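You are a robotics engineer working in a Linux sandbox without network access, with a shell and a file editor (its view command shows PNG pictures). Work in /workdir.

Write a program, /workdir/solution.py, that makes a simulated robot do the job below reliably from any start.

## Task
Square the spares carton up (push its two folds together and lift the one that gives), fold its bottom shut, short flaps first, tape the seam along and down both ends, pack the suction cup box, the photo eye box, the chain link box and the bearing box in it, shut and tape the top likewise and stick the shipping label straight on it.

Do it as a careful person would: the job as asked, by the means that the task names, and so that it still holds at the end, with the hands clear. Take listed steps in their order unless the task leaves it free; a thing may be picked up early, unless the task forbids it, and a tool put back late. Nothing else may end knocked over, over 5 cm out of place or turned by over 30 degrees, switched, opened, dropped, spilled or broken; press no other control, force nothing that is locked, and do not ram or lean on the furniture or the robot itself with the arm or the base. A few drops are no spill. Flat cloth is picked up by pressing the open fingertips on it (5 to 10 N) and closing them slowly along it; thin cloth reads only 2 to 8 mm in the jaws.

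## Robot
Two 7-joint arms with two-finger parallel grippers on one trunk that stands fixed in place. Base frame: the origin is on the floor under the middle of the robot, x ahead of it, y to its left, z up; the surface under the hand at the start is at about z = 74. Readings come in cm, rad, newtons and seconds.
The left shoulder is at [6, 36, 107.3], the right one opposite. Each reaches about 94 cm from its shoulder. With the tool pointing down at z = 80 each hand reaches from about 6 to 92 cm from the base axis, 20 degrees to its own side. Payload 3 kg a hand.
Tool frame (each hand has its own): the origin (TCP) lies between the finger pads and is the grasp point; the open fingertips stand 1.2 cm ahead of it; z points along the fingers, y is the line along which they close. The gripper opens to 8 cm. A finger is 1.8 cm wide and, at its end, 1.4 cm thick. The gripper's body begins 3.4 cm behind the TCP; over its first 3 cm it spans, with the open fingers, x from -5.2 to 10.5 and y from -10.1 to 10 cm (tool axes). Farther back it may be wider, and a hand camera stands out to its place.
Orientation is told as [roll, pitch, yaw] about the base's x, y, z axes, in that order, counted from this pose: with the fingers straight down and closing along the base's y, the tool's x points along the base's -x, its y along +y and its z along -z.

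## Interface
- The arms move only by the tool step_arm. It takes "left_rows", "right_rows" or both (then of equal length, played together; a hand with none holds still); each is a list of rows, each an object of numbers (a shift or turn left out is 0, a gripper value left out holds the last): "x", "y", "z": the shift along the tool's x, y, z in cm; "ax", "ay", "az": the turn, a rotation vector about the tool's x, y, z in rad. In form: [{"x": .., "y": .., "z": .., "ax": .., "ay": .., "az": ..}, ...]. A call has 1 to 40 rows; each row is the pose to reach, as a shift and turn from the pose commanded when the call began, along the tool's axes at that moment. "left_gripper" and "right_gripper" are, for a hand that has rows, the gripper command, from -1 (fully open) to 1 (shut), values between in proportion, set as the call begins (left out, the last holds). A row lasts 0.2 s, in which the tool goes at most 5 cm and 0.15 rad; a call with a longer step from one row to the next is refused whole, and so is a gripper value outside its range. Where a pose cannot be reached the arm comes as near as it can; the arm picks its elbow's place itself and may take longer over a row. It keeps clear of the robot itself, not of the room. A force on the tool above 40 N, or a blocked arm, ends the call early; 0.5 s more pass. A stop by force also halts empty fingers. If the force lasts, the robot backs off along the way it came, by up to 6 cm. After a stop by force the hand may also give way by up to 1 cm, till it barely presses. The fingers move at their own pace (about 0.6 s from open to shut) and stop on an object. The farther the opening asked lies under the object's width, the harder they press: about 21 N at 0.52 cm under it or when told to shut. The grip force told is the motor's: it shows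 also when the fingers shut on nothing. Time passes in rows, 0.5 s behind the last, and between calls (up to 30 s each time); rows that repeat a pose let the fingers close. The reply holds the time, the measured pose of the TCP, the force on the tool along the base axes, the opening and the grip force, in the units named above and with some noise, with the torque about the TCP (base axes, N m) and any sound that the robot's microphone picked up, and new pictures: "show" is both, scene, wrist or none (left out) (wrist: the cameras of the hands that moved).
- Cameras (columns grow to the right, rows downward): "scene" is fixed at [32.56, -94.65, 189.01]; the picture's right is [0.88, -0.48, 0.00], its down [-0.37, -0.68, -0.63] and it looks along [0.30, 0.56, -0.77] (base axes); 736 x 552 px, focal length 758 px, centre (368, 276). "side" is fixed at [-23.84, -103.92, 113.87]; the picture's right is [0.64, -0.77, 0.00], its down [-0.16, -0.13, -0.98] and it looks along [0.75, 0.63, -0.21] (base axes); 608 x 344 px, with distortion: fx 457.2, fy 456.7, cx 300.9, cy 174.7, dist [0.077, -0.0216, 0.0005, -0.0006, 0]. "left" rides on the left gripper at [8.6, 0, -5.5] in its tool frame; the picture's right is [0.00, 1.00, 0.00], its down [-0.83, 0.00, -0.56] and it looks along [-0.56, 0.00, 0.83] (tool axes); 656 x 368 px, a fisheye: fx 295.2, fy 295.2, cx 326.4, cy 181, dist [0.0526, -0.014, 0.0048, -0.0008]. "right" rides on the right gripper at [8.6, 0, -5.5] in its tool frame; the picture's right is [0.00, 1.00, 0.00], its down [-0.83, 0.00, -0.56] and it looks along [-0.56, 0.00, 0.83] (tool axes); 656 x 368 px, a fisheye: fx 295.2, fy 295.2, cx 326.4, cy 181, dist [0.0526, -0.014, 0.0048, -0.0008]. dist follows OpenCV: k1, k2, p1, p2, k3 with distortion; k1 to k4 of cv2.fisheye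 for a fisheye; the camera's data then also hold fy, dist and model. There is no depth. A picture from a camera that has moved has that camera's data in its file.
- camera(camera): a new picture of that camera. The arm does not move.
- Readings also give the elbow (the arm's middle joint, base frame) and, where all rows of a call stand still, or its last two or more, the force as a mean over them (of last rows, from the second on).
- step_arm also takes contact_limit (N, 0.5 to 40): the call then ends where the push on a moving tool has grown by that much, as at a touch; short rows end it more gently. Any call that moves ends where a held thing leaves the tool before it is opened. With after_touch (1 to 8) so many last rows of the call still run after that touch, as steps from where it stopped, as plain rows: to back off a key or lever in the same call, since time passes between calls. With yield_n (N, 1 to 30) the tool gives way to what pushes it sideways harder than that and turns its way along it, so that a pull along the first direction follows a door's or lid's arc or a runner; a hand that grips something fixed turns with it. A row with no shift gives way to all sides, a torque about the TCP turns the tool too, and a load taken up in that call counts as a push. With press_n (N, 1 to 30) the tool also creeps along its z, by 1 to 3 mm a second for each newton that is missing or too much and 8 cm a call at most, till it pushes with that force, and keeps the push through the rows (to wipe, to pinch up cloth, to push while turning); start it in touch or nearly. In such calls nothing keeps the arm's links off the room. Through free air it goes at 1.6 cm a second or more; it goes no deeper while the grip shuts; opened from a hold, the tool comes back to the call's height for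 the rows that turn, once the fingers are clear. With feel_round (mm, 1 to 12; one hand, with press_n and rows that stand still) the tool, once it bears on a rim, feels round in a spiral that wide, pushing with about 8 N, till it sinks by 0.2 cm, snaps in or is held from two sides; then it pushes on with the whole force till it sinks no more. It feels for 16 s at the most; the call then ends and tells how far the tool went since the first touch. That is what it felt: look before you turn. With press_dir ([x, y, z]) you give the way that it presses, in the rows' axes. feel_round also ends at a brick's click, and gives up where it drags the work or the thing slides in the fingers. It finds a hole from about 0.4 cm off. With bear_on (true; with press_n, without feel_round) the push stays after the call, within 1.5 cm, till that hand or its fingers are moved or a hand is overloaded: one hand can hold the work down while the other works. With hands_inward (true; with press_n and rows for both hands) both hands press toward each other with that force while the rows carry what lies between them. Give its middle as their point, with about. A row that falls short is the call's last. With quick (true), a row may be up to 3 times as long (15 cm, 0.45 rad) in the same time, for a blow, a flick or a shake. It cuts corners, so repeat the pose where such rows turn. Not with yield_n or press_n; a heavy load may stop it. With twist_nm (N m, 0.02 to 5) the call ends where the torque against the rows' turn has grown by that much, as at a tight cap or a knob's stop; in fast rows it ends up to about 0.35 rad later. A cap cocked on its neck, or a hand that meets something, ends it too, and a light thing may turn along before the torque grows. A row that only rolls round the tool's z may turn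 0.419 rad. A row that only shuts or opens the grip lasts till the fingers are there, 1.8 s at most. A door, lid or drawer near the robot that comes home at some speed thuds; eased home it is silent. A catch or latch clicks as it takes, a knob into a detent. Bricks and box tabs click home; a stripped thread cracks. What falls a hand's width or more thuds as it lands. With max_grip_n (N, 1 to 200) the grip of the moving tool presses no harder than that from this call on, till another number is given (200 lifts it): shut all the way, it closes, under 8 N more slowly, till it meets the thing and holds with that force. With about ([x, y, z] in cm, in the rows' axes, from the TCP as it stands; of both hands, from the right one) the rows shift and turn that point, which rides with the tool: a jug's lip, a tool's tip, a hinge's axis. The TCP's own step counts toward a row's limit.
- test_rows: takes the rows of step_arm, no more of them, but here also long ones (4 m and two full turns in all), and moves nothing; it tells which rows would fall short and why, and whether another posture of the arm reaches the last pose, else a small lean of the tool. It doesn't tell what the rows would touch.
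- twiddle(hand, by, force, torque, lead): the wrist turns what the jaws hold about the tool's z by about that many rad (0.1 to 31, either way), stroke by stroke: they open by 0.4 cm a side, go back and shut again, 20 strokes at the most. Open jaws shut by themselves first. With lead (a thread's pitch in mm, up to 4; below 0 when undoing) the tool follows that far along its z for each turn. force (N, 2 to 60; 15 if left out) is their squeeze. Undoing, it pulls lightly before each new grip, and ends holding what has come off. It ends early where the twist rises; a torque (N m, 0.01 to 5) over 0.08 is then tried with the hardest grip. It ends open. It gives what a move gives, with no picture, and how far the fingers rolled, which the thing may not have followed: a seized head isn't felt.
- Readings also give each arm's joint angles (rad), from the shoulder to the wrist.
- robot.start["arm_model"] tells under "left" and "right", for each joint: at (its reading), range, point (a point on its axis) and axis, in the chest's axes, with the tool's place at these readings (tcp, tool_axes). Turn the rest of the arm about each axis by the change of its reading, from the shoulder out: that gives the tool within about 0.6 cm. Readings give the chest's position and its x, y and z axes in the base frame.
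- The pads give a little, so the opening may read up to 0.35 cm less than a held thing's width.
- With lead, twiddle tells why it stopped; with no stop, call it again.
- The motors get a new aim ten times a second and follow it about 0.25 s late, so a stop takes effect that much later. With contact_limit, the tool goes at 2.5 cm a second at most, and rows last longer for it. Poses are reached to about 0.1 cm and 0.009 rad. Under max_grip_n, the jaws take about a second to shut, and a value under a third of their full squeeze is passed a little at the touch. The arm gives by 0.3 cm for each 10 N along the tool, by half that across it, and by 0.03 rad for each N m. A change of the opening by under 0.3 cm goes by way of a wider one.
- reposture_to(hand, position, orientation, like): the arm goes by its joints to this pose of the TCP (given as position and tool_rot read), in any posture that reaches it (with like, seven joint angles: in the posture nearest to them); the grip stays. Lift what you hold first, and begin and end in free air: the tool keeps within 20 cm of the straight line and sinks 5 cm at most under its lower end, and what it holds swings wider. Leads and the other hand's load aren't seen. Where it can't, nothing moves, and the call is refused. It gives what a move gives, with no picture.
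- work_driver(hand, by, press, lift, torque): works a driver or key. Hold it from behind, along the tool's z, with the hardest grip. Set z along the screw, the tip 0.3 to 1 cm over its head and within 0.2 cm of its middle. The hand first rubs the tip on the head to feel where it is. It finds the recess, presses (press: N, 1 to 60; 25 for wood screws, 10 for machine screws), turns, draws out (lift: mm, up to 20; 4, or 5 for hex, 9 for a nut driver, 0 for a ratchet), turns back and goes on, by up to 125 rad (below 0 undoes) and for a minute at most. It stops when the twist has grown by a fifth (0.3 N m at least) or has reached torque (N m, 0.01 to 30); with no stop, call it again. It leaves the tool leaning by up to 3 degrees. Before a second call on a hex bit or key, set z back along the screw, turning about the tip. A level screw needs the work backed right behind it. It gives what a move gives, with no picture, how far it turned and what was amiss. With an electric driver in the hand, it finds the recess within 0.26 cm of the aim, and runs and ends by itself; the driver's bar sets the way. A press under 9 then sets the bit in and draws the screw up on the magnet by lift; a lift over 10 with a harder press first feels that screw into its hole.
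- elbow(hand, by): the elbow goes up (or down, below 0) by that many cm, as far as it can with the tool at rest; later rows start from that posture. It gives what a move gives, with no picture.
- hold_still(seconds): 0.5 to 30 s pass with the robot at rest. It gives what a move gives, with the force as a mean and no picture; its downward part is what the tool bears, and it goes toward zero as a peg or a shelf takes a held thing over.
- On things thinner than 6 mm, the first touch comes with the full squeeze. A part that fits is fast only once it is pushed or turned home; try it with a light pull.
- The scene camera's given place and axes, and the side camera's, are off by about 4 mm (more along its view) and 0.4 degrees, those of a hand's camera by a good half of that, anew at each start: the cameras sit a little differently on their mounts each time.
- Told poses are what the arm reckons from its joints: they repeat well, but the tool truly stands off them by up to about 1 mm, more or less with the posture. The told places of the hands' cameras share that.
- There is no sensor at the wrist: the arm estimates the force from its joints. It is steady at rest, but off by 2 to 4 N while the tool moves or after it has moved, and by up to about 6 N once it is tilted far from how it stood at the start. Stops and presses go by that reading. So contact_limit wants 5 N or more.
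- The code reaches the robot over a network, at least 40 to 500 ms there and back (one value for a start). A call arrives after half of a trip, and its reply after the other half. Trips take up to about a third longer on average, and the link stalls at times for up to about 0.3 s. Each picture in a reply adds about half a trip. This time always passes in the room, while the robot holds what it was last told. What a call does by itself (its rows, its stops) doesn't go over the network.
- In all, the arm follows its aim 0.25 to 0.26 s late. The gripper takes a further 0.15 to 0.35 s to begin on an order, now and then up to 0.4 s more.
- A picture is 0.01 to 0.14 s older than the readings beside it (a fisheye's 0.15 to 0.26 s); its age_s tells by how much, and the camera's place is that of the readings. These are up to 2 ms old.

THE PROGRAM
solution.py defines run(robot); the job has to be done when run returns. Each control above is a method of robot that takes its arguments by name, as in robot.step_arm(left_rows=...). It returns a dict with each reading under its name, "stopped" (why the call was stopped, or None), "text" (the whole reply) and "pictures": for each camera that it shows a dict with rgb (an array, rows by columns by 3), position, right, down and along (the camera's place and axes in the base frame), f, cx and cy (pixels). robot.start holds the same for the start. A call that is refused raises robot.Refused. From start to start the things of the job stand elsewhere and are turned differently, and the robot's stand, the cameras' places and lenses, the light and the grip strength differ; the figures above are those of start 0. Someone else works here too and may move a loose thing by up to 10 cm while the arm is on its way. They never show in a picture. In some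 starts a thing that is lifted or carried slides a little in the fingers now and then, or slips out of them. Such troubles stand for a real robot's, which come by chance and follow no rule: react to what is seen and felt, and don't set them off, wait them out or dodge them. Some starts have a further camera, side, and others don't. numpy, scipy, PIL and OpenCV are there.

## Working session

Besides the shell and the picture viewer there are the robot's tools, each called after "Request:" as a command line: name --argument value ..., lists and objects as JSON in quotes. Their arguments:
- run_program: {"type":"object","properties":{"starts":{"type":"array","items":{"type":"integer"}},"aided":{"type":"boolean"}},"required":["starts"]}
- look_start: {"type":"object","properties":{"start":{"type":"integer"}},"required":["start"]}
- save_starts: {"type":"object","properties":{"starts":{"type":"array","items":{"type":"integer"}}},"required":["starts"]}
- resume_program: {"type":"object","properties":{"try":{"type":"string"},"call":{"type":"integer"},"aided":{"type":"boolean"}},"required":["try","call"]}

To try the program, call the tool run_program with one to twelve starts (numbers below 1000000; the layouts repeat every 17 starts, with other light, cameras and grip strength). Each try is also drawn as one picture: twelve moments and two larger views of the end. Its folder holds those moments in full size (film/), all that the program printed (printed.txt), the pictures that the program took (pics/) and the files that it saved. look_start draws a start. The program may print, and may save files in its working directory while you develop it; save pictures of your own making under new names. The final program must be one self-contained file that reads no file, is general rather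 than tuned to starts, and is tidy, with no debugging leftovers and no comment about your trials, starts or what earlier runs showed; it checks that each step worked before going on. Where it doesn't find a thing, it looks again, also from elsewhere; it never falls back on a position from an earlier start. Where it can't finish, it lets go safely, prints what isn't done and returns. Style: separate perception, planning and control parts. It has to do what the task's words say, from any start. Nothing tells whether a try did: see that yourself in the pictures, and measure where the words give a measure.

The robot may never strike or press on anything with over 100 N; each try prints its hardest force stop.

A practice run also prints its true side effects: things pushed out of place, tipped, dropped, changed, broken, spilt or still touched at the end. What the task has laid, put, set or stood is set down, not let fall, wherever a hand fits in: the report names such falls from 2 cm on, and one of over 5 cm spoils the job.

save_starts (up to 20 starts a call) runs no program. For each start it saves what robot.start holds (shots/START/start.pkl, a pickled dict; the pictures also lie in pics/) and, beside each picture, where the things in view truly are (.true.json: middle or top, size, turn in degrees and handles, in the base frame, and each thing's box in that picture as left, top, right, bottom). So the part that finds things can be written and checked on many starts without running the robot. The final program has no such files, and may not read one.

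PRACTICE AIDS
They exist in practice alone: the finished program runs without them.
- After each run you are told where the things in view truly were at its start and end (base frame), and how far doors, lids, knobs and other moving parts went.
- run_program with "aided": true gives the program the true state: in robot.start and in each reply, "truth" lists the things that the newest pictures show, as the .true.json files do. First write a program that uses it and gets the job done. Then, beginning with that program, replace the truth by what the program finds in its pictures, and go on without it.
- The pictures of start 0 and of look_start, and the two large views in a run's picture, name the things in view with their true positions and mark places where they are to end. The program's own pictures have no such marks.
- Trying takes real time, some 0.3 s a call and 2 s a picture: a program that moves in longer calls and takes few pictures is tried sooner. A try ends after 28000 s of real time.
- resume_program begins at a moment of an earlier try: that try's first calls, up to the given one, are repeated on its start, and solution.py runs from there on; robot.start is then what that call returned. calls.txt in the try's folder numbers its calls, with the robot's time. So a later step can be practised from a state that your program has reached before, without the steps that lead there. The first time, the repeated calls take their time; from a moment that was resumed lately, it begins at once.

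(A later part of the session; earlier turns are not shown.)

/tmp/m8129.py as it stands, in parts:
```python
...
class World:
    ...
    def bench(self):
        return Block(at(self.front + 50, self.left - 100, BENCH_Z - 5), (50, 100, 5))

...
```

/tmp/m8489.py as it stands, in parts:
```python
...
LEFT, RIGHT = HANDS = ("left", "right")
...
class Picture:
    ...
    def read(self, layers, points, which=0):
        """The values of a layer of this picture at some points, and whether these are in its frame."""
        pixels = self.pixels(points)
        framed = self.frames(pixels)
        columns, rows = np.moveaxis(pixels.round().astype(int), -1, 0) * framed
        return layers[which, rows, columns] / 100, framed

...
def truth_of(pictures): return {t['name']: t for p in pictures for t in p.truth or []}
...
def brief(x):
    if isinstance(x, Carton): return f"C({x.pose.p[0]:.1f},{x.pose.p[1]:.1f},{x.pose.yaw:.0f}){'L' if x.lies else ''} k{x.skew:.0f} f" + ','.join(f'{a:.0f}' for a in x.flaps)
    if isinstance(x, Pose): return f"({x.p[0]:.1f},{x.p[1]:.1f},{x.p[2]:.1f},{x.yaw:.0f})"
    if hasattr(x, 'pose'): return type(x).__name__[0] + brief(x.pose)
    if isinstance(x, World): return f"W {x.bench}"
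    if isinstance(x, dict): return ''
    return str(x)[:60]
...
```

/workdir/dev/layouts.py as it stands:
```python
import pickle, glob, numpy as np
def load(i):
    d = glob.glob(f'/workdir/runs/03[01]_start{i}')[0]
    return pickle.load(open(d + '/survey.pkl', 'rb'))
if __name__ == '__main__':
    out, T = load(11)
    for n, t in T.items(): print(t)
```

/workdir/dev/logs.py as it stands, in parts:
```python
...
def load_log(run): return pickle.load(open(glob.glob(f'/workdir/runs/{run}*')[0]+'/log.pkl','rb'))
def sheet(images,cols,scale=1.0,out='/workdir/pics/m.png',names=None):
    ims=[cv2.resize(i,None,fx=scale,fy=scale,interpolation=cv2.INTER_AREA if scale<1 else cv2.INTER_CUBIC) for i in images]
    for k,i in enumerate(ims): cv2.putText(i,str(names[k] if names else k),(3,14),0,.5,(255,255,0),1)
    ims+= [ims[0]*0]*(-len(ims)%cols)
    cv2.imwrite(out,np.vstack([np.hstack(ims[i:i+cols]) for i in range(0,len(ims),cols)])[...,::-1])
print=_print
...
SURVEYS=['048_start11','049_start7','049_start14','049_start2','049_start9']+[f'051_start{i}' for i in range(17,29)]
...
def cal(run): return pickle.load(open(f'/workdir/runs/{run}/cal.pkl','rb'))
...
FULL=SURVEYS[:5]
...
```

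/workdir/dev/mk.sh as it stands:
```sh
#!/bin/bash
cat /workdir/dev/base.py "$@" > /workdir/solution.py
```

```bash
cd /workdir && for f in dev/dry.py dev/dryall.sh src/mk.sh dev/sub.py; do echo "#### $f"; cat $f; done; ls runs | tail -30; df -h /workdir | tail -1
```

```text
#### dev/dry.py
"""dry run of the whole job on an ideal world with a kinematic robot"""
import sys, os; os.environ['DRY']='1'; ARGS=sys.argv[1:]; __name__='x'
exec(open('/workdir/dev/plan17.py').read())
import fake
exec(open('/workdir/dev/log.py').read())
class R:
    class Refused(Exception): pass
    def __init__(s):
        s.q={LEFT:np.array([.18,.25,.1,1.75,-.03,1.15,.29]),RIGHT:np.array([-.03,-.06,.01,2.39,0,.81,-.02])}; s.t=0; s.gap={h:8. for h in HANDS}
        s.cmd={h:forward(h,s.q[h])[0] for h in HANDS}; s.start=s.reply()
    def reply(s):
        r=dict(clock=s.t,stopped=None)
        for h in HANDS: r.update({h+'_position':s.cmd[h].p,h+'_tool_rot':Rotation.from_matrix(s.cmd[h].R@hanging(180)).as_euler('xyz'),h+'_force':[0,0,0],h+'_finger_gap':s.gap[h],h+'_joint angles':s.q[h]})
        return r
    def hold_still(s,seconds): s.t+=seconds; return s.reply()
    def camera(s,camera): return dict(pictures={camera:dict(rgb=np.zeros((2,2,3)),right=[1,0,0],down=[0,1,0],along=[0,0,1],position=[0,0,0],f=1,fy=1,cx=0,cy=0,dist=[0]*4)})
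    def reposture_to(s,hand,position,orientation,like):
        s.cmd[hand]=Pose(np.array(position),Rotation.from_euler('xyz',orientation).as_matrix()@hanging(180)); s.q[hand]=np.array(like); s.t+=2; return s.reply()
    def elbow(s,hand,by):
        o=postures(hand,s.cmd[hand],300); s.q[hand]=o[norm(o-[-1.18,1.3,1.67,2.14,-1.87,.81,-2.51]).argmin()]; return s.reply()
    def step_arm(s,**kw):
        hs=[h for h in HANDS if h+'_rows' in kw]; c0=dict(s.cmd); m=[9,'']; err=0; dq=0; ap=99; cl=99; last=dict(c0)
        for h in hs:
            if h+'_gripper' in kw: s.gap[h]=max((1-kw[h+'_gripper'])*4,HOLDS[0] or 0)
        w=JOB.world
        for i in range(len(kw[hs[0]+'_rows'])):
            s.t+=.2
            for h in hs:
                r=kw[h+'_rows'][i]; P=c0[h]@at(r['x'],r['y'],r['z'],Rotation.from_rotvec([r['ax'],r['ay'],r['az']]).as_matrix()); M=MIRROR[h]
                assert P.distance(last[h])<5 and P.angle(last[h])<8.5; last[h]=P
                q,e=fake.ik(s.q[h],M@P.p,M@P.R@M); dq=max(dq,np.abs(q-s.q[h]).max()); s.q[h]=q; s.cmd[h]=P; err=max(err,e*30)
                room=np.minimum(q-JOINT_MIN,JOINT_MAX-q)
                if room.min()<m[0]: m=[room.min(),f'{h[0]}q{room.argmin()+1}']
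            if i%3==0 or i==len(kw[hs[0]+'_rows'])-1:
                B={h:arm_balls(h,s.q[h],hand_balls(s.gap[h])) for h in HANDS}; ap=min(ap,distance_between(*B.values()))
                if w: cl=min(cl,clearance(np.vstack([forward(h,s.q[h])[1] for h in HANDS]),w.obstacles(without=[w.carton] if STEP<5 else [])))
        if 'press_n' in kw:
            for h in hs: s.cmd[h]=GOAL[0].poses()[h]
        s.t+=.7
        if m[0]<.15 or err>.1 or dq>.5 or ap<.5 or cl<.5: print(f'    !! {ROUTINE[0]} m{m[0]:.2f}({m[1]}) err{err:.1f} dq{dq:.2f} apart{ap:.1f} links{cl:.1f}')
        return s.reply()
HOLDS=[None]; GOAL=[None]; ROUTINE=['']; NAMES={}
_stroke=stroke
def stroke(*a,**k):
    s=_stroke(*a,**k); f=sys._getframe(1); NAMES[id(s)]=f'{f.f_code.co_name}:{f.f_lineno}'; return s
_play=Arms.play
def play(self,step):
    HOLDS[0]=step.holds; GOAL[0]=step.waypoints[-1]; ROUTINE[0]=NAMES.get(id(step)); a=dict(self.aims); _play(self,step)
    l=step.waypoints[-1].load
    if isinstance(l,Box): TRUE.boxes[[s for s in SPARES if sorted(s.size)==sorted(l.size)][0]]=l
    if ROUTINE[0].startswith('sliding') and step.press is not None:
        (h,p),=step.waypoints[-1].poses().items(); s=min(SPARES,key=lambda s:TRUE.boxes[s].pose.distance(a[h])); TRUE.boxes[s]=replace(TRUE.boxes[s],pose=TRUE.boxes[s].pose.moved(*(p.p-a[h].p)[:2]))
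Arms.play=play
def feel(self,waypoints,*a): self.play(stroke(*waypoints[:9])); return 8
Arms.feel=feel
def calibrate(p): return {h:at() for h in HANDS}
def find_world(p): return replace(TRUE,boxes=dict(TRUE.boxes))
def find_carton(p,g): return g[0]
def track_carton(p,c): return c
def find_box(p,s): b=TRUE.boxes[s]; return Box(at(*b.pose.p[:2],74+b.size[2]/2,b.pose.R),b.size)
def find_gun(p): return TRUE.gun
def find_label(p): return TRUE.label
def find_held_gun(p,t,h): return h
def is_taped(p,c): return True
def find_packed(p,c,s): b=TRUE.boxes[s]; return Box(c.pose.inverse()@b.pose@at(z=-(1.2 if s in (SUCTION_CUPS,CHAIN_LINKS) else .2)),b.size)
_go=Job.go
def go(self,paths,postures=None):
    for h,p in paths.items():
        q,e=best_posture(h,p)
        if e<0.0 and postures is None: print('    ?? ease',h,round(e,2),sys._getframe(2).f_code.co_name,brief(self.world.carton),' '.join(f'{reach(h,x):.1f}' for x in p)); 
        if q is None and postures is None: print(' '.join(f'{a.distance(b):.0f}/{a.angle(b):.0f}' for a,b in zip(p,p[1:]))); raise SystemError
    return _go(self,paths,postures)
Job.go=go
def logged(n): pass
def print(*a,**k):
    if not (isinstance(a[0],str) and a[0][0].isdigit() and a[0].endswith(']')): _print(*a,**k,flush=True)
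for i in map(int,ARGS):
    TRUE=world_of(i); print('== start',i); run(R())
#### dev/dryall.sh
cd /workdir; F='^  File\|^    [a-z_^~]\|Traceback\|roll.*rq7\|feel.*rq7\|setting_box.*links-\?0.[012]\|\^\^\|^$'
(python3 dev/dry.py 0 1 2 3 4 5 6 7 8 2>&1 | grep -v "$F" | cut -c1-300 > /tmp/a.txt) & python3 dev/dry.py 9 10 11 12 13 14 15 16 2>&1 | grep -v "$F" | cut -c1-300 >/tmp/b.txt; wait; cat /tmp/a.txt /tmp/b.txt | tr '\n' '~' | sed 's/~DONE clock \([0-9]*\)[^~]*/ ok \1/g' | tr '~' '\n'
#### src/mk.sh
#!/bin/bash
# mk.sh [out] [dev files appended]
cd /workdir; out=${1:-solution.py}; shift
cat src/[0-9]*.py "$@" > $out
#### dev/sub.py
def sub(f,a,b):
    f='/workdir/'+f; s=open(f).read(); assert s.count(a)==1,(f,a,s.count(a)); open(f,'w').write(s.replace(a,b))
def between(f,a,b,new):
    f='/workdir/'+f; s=open(f).read(); i=s.index(a); j=s.index(b,i) if b else len(s); open(f,'w').write(s[:i]+new+s[j:])
037_start11
038_start11
039_start11
040_start11
041_start11
042_start11
043_start11
044_start11
045_start11
046_start11
047_start11
048_start11
049_start14
049_start2
049_start7
049_start9
050_start9
051_start17
051_start18
051_start19
051_start20
051_start21
051_start22
051_start23
051_start24
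051_start25
051_start26
051_start27
051_start28
taped.pkl
/dev/vda        252G  2.6G   79G   4% /
```

```bash
cd /workdir && cat dev/plan17.py; cp -r src /tmp/src_ctx9_start; for s in 2 9; do echo "## $s"; grep -v "find_carton\|find_box" runs/049_start$s/lines.txt | cut -c1-220 | head -60; done
```

```text
import sys, time; sys.path.insert(0,'/workdir/dev')
import subprocess; subprocess.run(['/workdir/src/mk.sh','/tmp/m.py']); exec(open('/tmp/m.py').read())
from layouts import load
import os, pickle
EDGE={11:58,12:58.5,16:58.5}; LEFTE=[38,44,38,33,33,38,27,27,36,48,38,48,43,33,33,27,48]
def truths():
    if not os.path.exists('/tmp/T.pkl'): pickle.dump([load(i)[1] for i in range(17)],open('/tmp/T.pkl','wb'))
    return pickle.load(open('/tmp/T.pkl','rb'))
def world_of(i):
    T=truths()[i]; t=T['spares carton']; a=wrapped(t['yaw']+90); c=np.array(t['centre'])+rz(a)@[0,-7.5,0]
    g=[t for n,t in T.items() if 'gun' in n][0]; l=T['shipping label']
    return World(EDGE.get(i,54),LEFTE[i],Carton.lying(c[0],c[1],a),Gun(at(*g['centre'],rz(g['yaw']))),Label(at(*l['centre'],rz(l['yaw']+90))),{s:Box(at(*T[s.name]['centre'],rz(T[s.name]['yaw'])),s.size) for s in SPARES})
def f(c): return f"({c.pose.p[0]:.0f},{c.pose.p[1]:.0f},{c.pose.yaw:.0f})"
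if __name__=='__main__':
  for i in map(int,sys.argv[1:]) if sys.argv[1:] else range(17):
    t0=time.time(); w=world_of(i); L=Layout(w); t1=time.time()
    print(i,*[f(getattr(L,k)) for k in 'opening standing folding taping turned packing'.split()],end=' | ')
    for _ in range(14):
        bad=sorted([s for s,b in w.boxes.items() if not well_placed(w,L,s,b)],key=lambda s:-w.boxes[s].pose.p[1])
        if not bad: break
        for s in bad:
            p=shifting_plan(w,L,s)
            if p: print(s.name[:2],p[0].hand[0],f(w.boxes[s]),'>',f(p[1]),end='; '); w.boxes[s]=p[1]; break
        else:
            for s in bad:
                r=sliding_plan(w,s)
                if r:
                    (h,a),(_,b)=[next(iter(r[k].waypoints[0].poses().items())) for k in (2,3)]; new=replace(w.boxes[s],pose=w.boxes[s].pose.moved(*(b.p-a.p)[:2]))
                    print(s.name[:2],'SLIDE',h[0],f(w.boxes[s]),'>',f(new),f'{np.degrees(np.arccos(-a.R[2,2])):.0f}/{azimuth_of(a):.0f}',end='; '); w.boxes[s]=new; break
            else:
                print('STUCK',[s.name[:2] for s in bad],end=' ')
                if w.carton is L.opening: break
                w.carton=L.opening
    print(f't{time.time()-t1:.1f}',flush=True)
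## 2
0 finding the things [1]
  [46] calibrate 
  [46] find_world W 54.0 38.0
1 clearing room for the carton [46]
  [190] REFUSED reposture_to left it found no way there; nothing moved
  [192] REFUSED reposture_to left it found no way there; nothing moved
  [194] REFUSED reposture_to left it found no way there; nothing moved
2 squaring the carton up [198]
3 folding the bottom [321]
4 taping the bottom [437]
  [442] find_gun G(77.3,-66.0,76.9,15)
   gun in hand (array([-0.09,  0.01,  0.38]), np.float64(0.3), array([-9.34, -1.77, -0.14]))
  [464] find_held_gun (-7.2,-1.7,0.0,-0)
  [490] felt 6 [ 2.19 -5.05 -4.6 ]
  [511] felt 8 [1.75 2.67 6.68]
  [530] heard snap
  [550] felt 9 [-4.31  8.56 -3.02]
  [594] is_taped True
5 turning the carton over [594]
6 packing the suction cup box [718]
  [757] find_packed su B(2.9,0.0,-3.0,-0)
7 packing the photo eye box [757]
  [794] find_packed ph B(2.9,0.0,0.3,180)
8 packing the chain link box [794]
  [814] TROUBLE stopped in row 9 (left hand): the held thing left the tool; the commanded pose is now the measured one < put_in:1643 play:1319 send:1344 [71. 24. 92.] [ 54. -56. 110.]
  [829] find_packed ch None
  [893] find_packed ch B(-4.7,-0.1,-3.6,90)
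9 packing the bearing box [893]
  [933] find_packed be B(-4.7,0.1,-0.6,-0)
10 folding the top [933]
11 taping the top [1051]
  [1056] find_gun G(77.4,-65.9,76.9,15)
   gun in hand (array([-0.14,  0.02,  0.49]), np.float64(0.1), array([-9.42, -1.74, -0.14]))
  [1079] find_held_gun (-7.2,-1.7,0.0,-0)
  [1105] felt 6 [ 4.85 -3.92 -2.61]
  [1127] felt 9 [-0.74  0.85  9.35]
  [1170] felt 10 [-1.08 12.12 -1.84]
  [1216] is_taped False
  [1220] find_gun G(77.4,-65.8,76.9,15)
  [1235] heard thud
  [1235] TROUBLE stopped (right hand): the held thing left the tool; the commanded pose is now the measured one < tape:1666 use_gun:1681 go:1436 travel:1377 [ 54.  -7. 110.] [ 73. -59. 116.]
  [1245] is_taped False
Traceback (most recent call last):
  File "solution.py", line 1885, in run
    print(f'{STEP} {name} [{robot.clock:.0f}]'); step()
                                                 ~~~~^^
  File "solution.py", line 1665, in tape
    self.perform(self.close_in(lambda: taking_gun(self.world.gun), self.look_at_gun))
                 ~~~~~~~~~~~~~^^^^^^^^^^^^^^^^^^^^^^^^^^^^^^^^^^^^^^^^^^^^^^^^^^^^^^
  File "solution.py", line 1457, in close_in
    routine = plan()
  File "solution.py", line 1665, in <lambda>
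    self.perform(self.close_in(lambda: taking_gun(self.world.gun), self.look_at_gun))
                                       ~~~~~~~~~~^^^^^^^^^^^^^^^^
  File "solution.py", line 763, in taking_gun
    tool = gun.pose @ GUN_GRIP
           ^^^^^^^^
AttributeError: 'NoneType' object has no attribute 'pose'

clock 1245 calls 745 pics 96 real 1504 cpu 30
## 9
0 finding the things [1]
  [45] calibrate 
  [45] find_world W 54.0 48.0
1 clearing room for the carton [45]
  [116] REFUSED reposture_to left it found no way there; nothing moved
  [118] REFUSED reposture_to left it found no way there; nothing moved
  [119] REFUSED reposture_to left it found no way there; nothing moved
  [140] REFUSED reposture_to left it found no way there; nothing moved
  [141] REFUSED reposture_to left it found no way there; nothing moved
  [143] REFUSED reposture_to left it found no way there; nothing moved
  [164] REFUSED reposture_to left it found no way there; nothing moved
  [166] REFUSED reposture_to left it found no way there; nothing moved
  [168] REFUSED reposture_to left it found no way there; nothing moved
2 squaring the carton up [173]
3 folding the bottom [290]
4 taping the bottom [400]
  [406] find_gun G(85.7,-52.7,76.9,-12)
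  [416] heard thud
  [416] TROUBLE stopped in row 14 (right hand): the held thing left the tool; the commanded pose is now the measured one < tape:1665 perform:1453 play:1319 send:1344 [ 54.  -8. 117.] [ 72. -51.  96.]
  [427] is_taped False
  [433] find_gun G(77.1,-66.5,76.7,-19)
  [437] find_gun G(77.1,-66.5,76.7,-19)
  [441] TROUBLE stopped in row 2 (right hand): the force on the tool changed by as much as was asked; the commanded pose now lies on the row's line, as far  < tape:1665 perform:1453 play:1319 send:1344 [ 54.  -8. 117.] [
  [453] is_taped False
  [459] find_gun G(77.1,-66.4,76.7,-20)
  [463] TROUBLE stopped in row 2 (right hand): the force on the tool changed by as much as was asked; the commanded pose now lies on the row's line, as far  < tape:1665 perform:1453 play:1319 send:1344 [ 54.  -8. 117.] [
  [475] is_taped False
  [481] find_gun G(77.1,-66.4,76.7,-20)
  [485] TROUBLE stopped in row 2 (right hand): the force on the tool changed by as much as was asked; the commanded pose now lies on the row's line, as far  < tape:1665 perform:1453 play:1319 send:1344 [ 54.  -8. 117.] [
  [497] is_taped False
  [497] TROUBLE the tape does not cover the seam and both its ends < run:1885 tape:1674 [ 54.  -8. 117.] [ 67. -31. 117.]
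FAILED clock 502 calls 359 pics 56 real 453 cpu 15
```

```bash
cd /workdir && for r in 048_start11 049_start7 049_start14 049_start2 049_start9; do echo "## $r"; [ -f runs/$r/lines.txt ] && sed -n '/^1 clear/,/^3 fold/p' runs/$r/lines.txt | grep "carton" | cut -c1-80 | tr '\n' ';'; echo; done; cat dev/p_rest.py | head -40
cat > /tmp/t.py <<'E'
exec(open('/workdir/dev/logs.py').read())
for r in SURVEYS:
    w=cal(r)[1]; print(r[4:],brief(w.carton),brief(w.gun),brief(w.feeder),w.bench.left)
E
OMP_NUM_THREADS=1 python3 /tmp/t.py
```

```text
## 048_start11

## 049_start7
1 clearing room for the carton [61];  [262] find_carton C(64.3,-27.8,-0)L k2 f0,0,0,-0;2 squaring the carton up [367];  [417] find_carton C(64.3,-26.3,-0)L k32 f0,0,0,-0;  [456] find_carton C(66.3,-18.2,18) k30 f0,0,0,-1;  [514] find_carton C(65.0,-13.9,59) k89 f0,-1,0,-1;
## 049_start14
1 clearing room for the carton [46];  [192] find_carton C(60.1,-27.6,0)L k2 f0,0,0,0;2 squaring the carton up [192];  [233] find_carton C(60.2,-26.2,1)L k31 f0,0,0,0;  [266] find_carton C(68.4,-17.1,12) k26 f-0,0,0,-1;  [316] find_carton C(62.9,-16.2,59) k88 f-0,-1,0,-1;
## 049_start2
1 clearing room for the carton [46];  [198] find_carton C(64.2,-27.5,1)L k2 f0,0,0,-0;2 squaring the carton up [198];  [238] find_carton C(64.1,-26.0,1)L k31 f0,0,0,-0;  [271] find_carton C(70.2,-16.6,2) k27 f-0,0,0,-1;  [321] find_carton C(65.0,-13.8,58) k90 f-0,-1,0,-1;
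## 049_start9
1 clearing room for the carton [45];  [123] find_carton C(64.5,-24.5,14)L k2 f0,0,0,0;  [148] find_carton C(64.2,-24.8,9)L k2 f0,0,0,0;  [173] find_carton C(64.0,-24.9,6)L k2 f0,0,0,0;2 squaring the carton up [173];  [211] find_carton C(63.9,-23.5,7)L k31 f0,0,0,0;  [243] find_carton C(69.7,-16.7,5) k26 f-0,0,0,-1;  [290] find_carton C(65.1,-13.9,59) k89 f-0,-1,0,-1;
exec(open('/workdir/dev/logs.py').read())
if sys.argv[1]=='1':
  for r,s,P,c in pickle.load(open('/workdir/runs/taped.pkl','rb')): print(r[9:],s,np.round(tape_cover(P,replace(c,flaps=SHUT,skew=90)),2),end=' ')
def err(f,t,P,around=()):
    if f is None: return 'NONE'
    if t is None: return 'no truth '+brief(f)
    if isinstance(f,Box): 
        f=f.turned_like(t)
        if abs(np.subtract(f.size,t.size)).max()>.3: return f'SIZE{f.size}{brief(f)}{brief(t)}'
    a=agreement(P,f,around); return f'{f.pose.distance(t.pose):.2f}/{f.pose.angle(t.pose):.0f}({a.edges:.2f},{a.paint:.1f})'.replace('0.','.')
for r in FULL[int(sys.argv[1])::2]:
    w=cal(r)[1]; print('\n==',r); t0=time.time()
    for s,n,a,k,o in calls(r,'find_carton','find_box','find_gun','find_label','find_packed','find_held_gun'):
        P=a[0]; sp=[x for x in SPARES if isinstance(a[-1],Spare) and x.name==a[-1].name]
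        if n=='find_carton': w.carton=o
        if n=='find_box': t=true_box(P,sp[0]); print(sp[0].name[0]+str(len(P))*(len(P)>1),err(find_box(P,w,sp[0]),t,P,w.solids([w.boxes[sp[0]]])),end=' '); w.boxes[sp[0]]=t or w.boxes[sp[0]]
        if n=='find_gun': print('G',err(find_gun(P,w),true_gun(P),P),end=' ')
        if n=='find_label': print('L',err(find_feeder(P,w),true_label(P),P),end=' ')
        if n=='find_packed':
            f=find_packed(P,a[1],sp[0]); f=f and replace(f,pose=a[1].pose@f.pose); print('IN',sp[0].name[0],err(f,true_box(P,sp[0]),P,a[1].solids()),end=' '); w.boxes[sp[0]]=true_box(P,sp[0])
            print([x.name[0] for x in SPARES[SPARES.index(sp[0])+1:] if find_packed(P,a[1],x)] or '',end='')
        if n=='find_held_gun':
            g=Gun(a[1]@a[2].inverse()); f=find_held(P,g,a[1]); d=g.pose.inverse()@f.pose; ag=agreement(P,f)
            print('\n  HELD c',d.p,'h',d.to_base((-9.35,-1.75,0)),'roller',d.to_base(Gun.ROLLER)-Gun.ROLLER,'true',*true_held_gun(P,a[1],a[2])[::2],f'{ag.edges:.2f},{ag.paint:.2f}')
        for p in P: p.__dict__.pop('edges',0)
    print(round(time.time()-t0))
start11 C(67.0,-20.7,9)L k2 f0,0,0,0 G(86.4,-56.1,76.9,4) F(88.6,12.7,81.5,-25) 47.75
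start7 C(72.6,-42.0,-0)L k2 f0,0,0,0 G(75.4,-75.3,76.9,10) F(86.4,-9.0,81.5,0) 27.75
start14 C(71.0,-40.9,14)L k2 f0,0,0,0 G(83.9,-63.8,76.9,7) F(77.9,-5.7,81.5,-4) 33.0
start2 C(74.9,-29.9,12)L k2 f0,0,0,0 G(77.2,-65.9,76.9,15) F(90.7,-9.5,81.5,2) 37.75
start9 C(71.0,-24.1,26)L k2 f0,0,0,0 G(85.9,-52.8,76.9,-12) F(89.2,14.3,81.5,4) 47.75
start17 C(74.0,-30.8,-19)L k2 f0,0,0,0 G(80.9,-65.3,76.9,33) F(88.9,1.4,81.5,-13) 37.75
start18 C(67.1,-24.8,-2)L k2 f0,0,0,0 G(76.8,-52.5,76.9,21) F(85.3,0.2,81.5,-7) 47.0
start19 C(75.2,-29.9,12)L k2 f0,0,0,0 G(77.6,-66.0,76.9,16) F(90.7,-9.5,81.5,2) 37.5
start20 C(71.2,-40.4,-5)L k2 f0,0,0,0 G(86.3,-63.4,76.9,26) F(83.8,-5.0,81.5,-5) 32.75
start21 C(66.7,-39.9,13)L k2 f0,0,0,0 G(80.2,-67.6,76.9,30) F(87.5,3.5,81.5,-2) 33.0
start22 C(68.6,-21.4,-0)L k2 f0,0,0,0 G(85.6,-52.7,76.9,32) F(86.9,3.4,81.5,22) 47.0
start23 C(67.1,-43.8,-4)L k2 f0,0,0,0 G(74.8,-70.1,76.9,17) F(85.8,-7.3,81.5,-10) 27.5
start24 C(72.5,-42.0,-0)L k2 f0,0,0,0 G(75.2,-75.6,76.9,10) F(86.5,-9.0,81.5,-0) 28.25
start25 C(72.5,-37.0,0)L k2 f0,0,0,0 G(75.5,-70.2,76.9,11) F(86.4,-4.1,81.5,0) 32.5
start26 C(70.9,-24.0,26)L k2 f0,0,0,0 G(85.5,-52.6,76.9,-12) F(89.0,14.3,81.5,3) 47.75
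start27 C(70.0,-33.9,6)L k2 f0,0,0,0 G(79.0,-64.8,76.9,8) F(89.8,3.1,81.5,-27) 37.5
start28 C(66.9,-20.6,9)L k2 f0,0,0,0 G(86.3,-56.1,76.9,4) F(88.8,12.8,81.5,-25) 48.0
```

```bash
cd /workdir && cat > /tmp/t.py <<'E'
exec(open('/workdir/dev/logs.py').read())
ims=[];names=[]
for r in FULL[:3]:
    L=[(a[0],k) for s,n,a,k,o in load_log(r) if n=='pictures' and s==12]
    print(r,[([p.hand[0] for p in P],k['gaps']) for P,k in L])
    for P,k in L[1:4]:
        ims.append(P[0].rgb[::-1,::-1][:,100:-100].copy()); names.append(r[4:]+P[0].hand[0])
        t=truth_of(P).get('shipping label'); print('  ',t and (t['centre'],t.get('yaw'),t.get('size')),brief(k['aims'][LEFT]),brief(k['aims'][RIGHT]))
sheet(ims,3,1.0,names=names)
E
OMP_NUM_THREADS=1 python3 /tmp/t.py; grep -h -A12 "^12 " runs/049_start7/lines.txt runs/049_start14/lines.txt | cut -c1-200
```

```text
048_start11 []
049_start7 [(['l'], {'left': 2.02, 'right': 6.0})]
049_start14 [(['l'], {'left': 2.04, 'right': 5.98})]
12 sticking the label on [1483]
  [1495] find_label L(86.5,-9.0,81.5,0)
  [1498] TROUBLE stopped in row 3 (left hand): the force on the tool passed its limit at 40 N (the readings are from after the stop); the commanded pose is n < run:1885 stick_label:1733 perform:1453 p
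FAILED clock 1507 calls 760 pics 96 real 1722 cpu 31
--
12 sticking the label on [1253]
  [1262] find_label L(77.9,-5.8,81.5,-4)
  [1265] TROUBLE stopped in row 6 (left hand): the force on the tool passed its limit at 45 N (the readings are from after the stop); the commanded pose is n < run:1885 stick_label:1733 perform:1453 p
FAILED clock 1273 calls 735 pics 92 real 1524 cpu 45Traceback (most recent call last):
  File "/tmp/t.py", line 9, in <module>
    sheet(ims,3,1.0,names=names)
    ~~~~~^^^^^^^^^^^^^^^^^^^^^^^
  File "<string>", line 9, in sheet
IndexError: list index out of range
```

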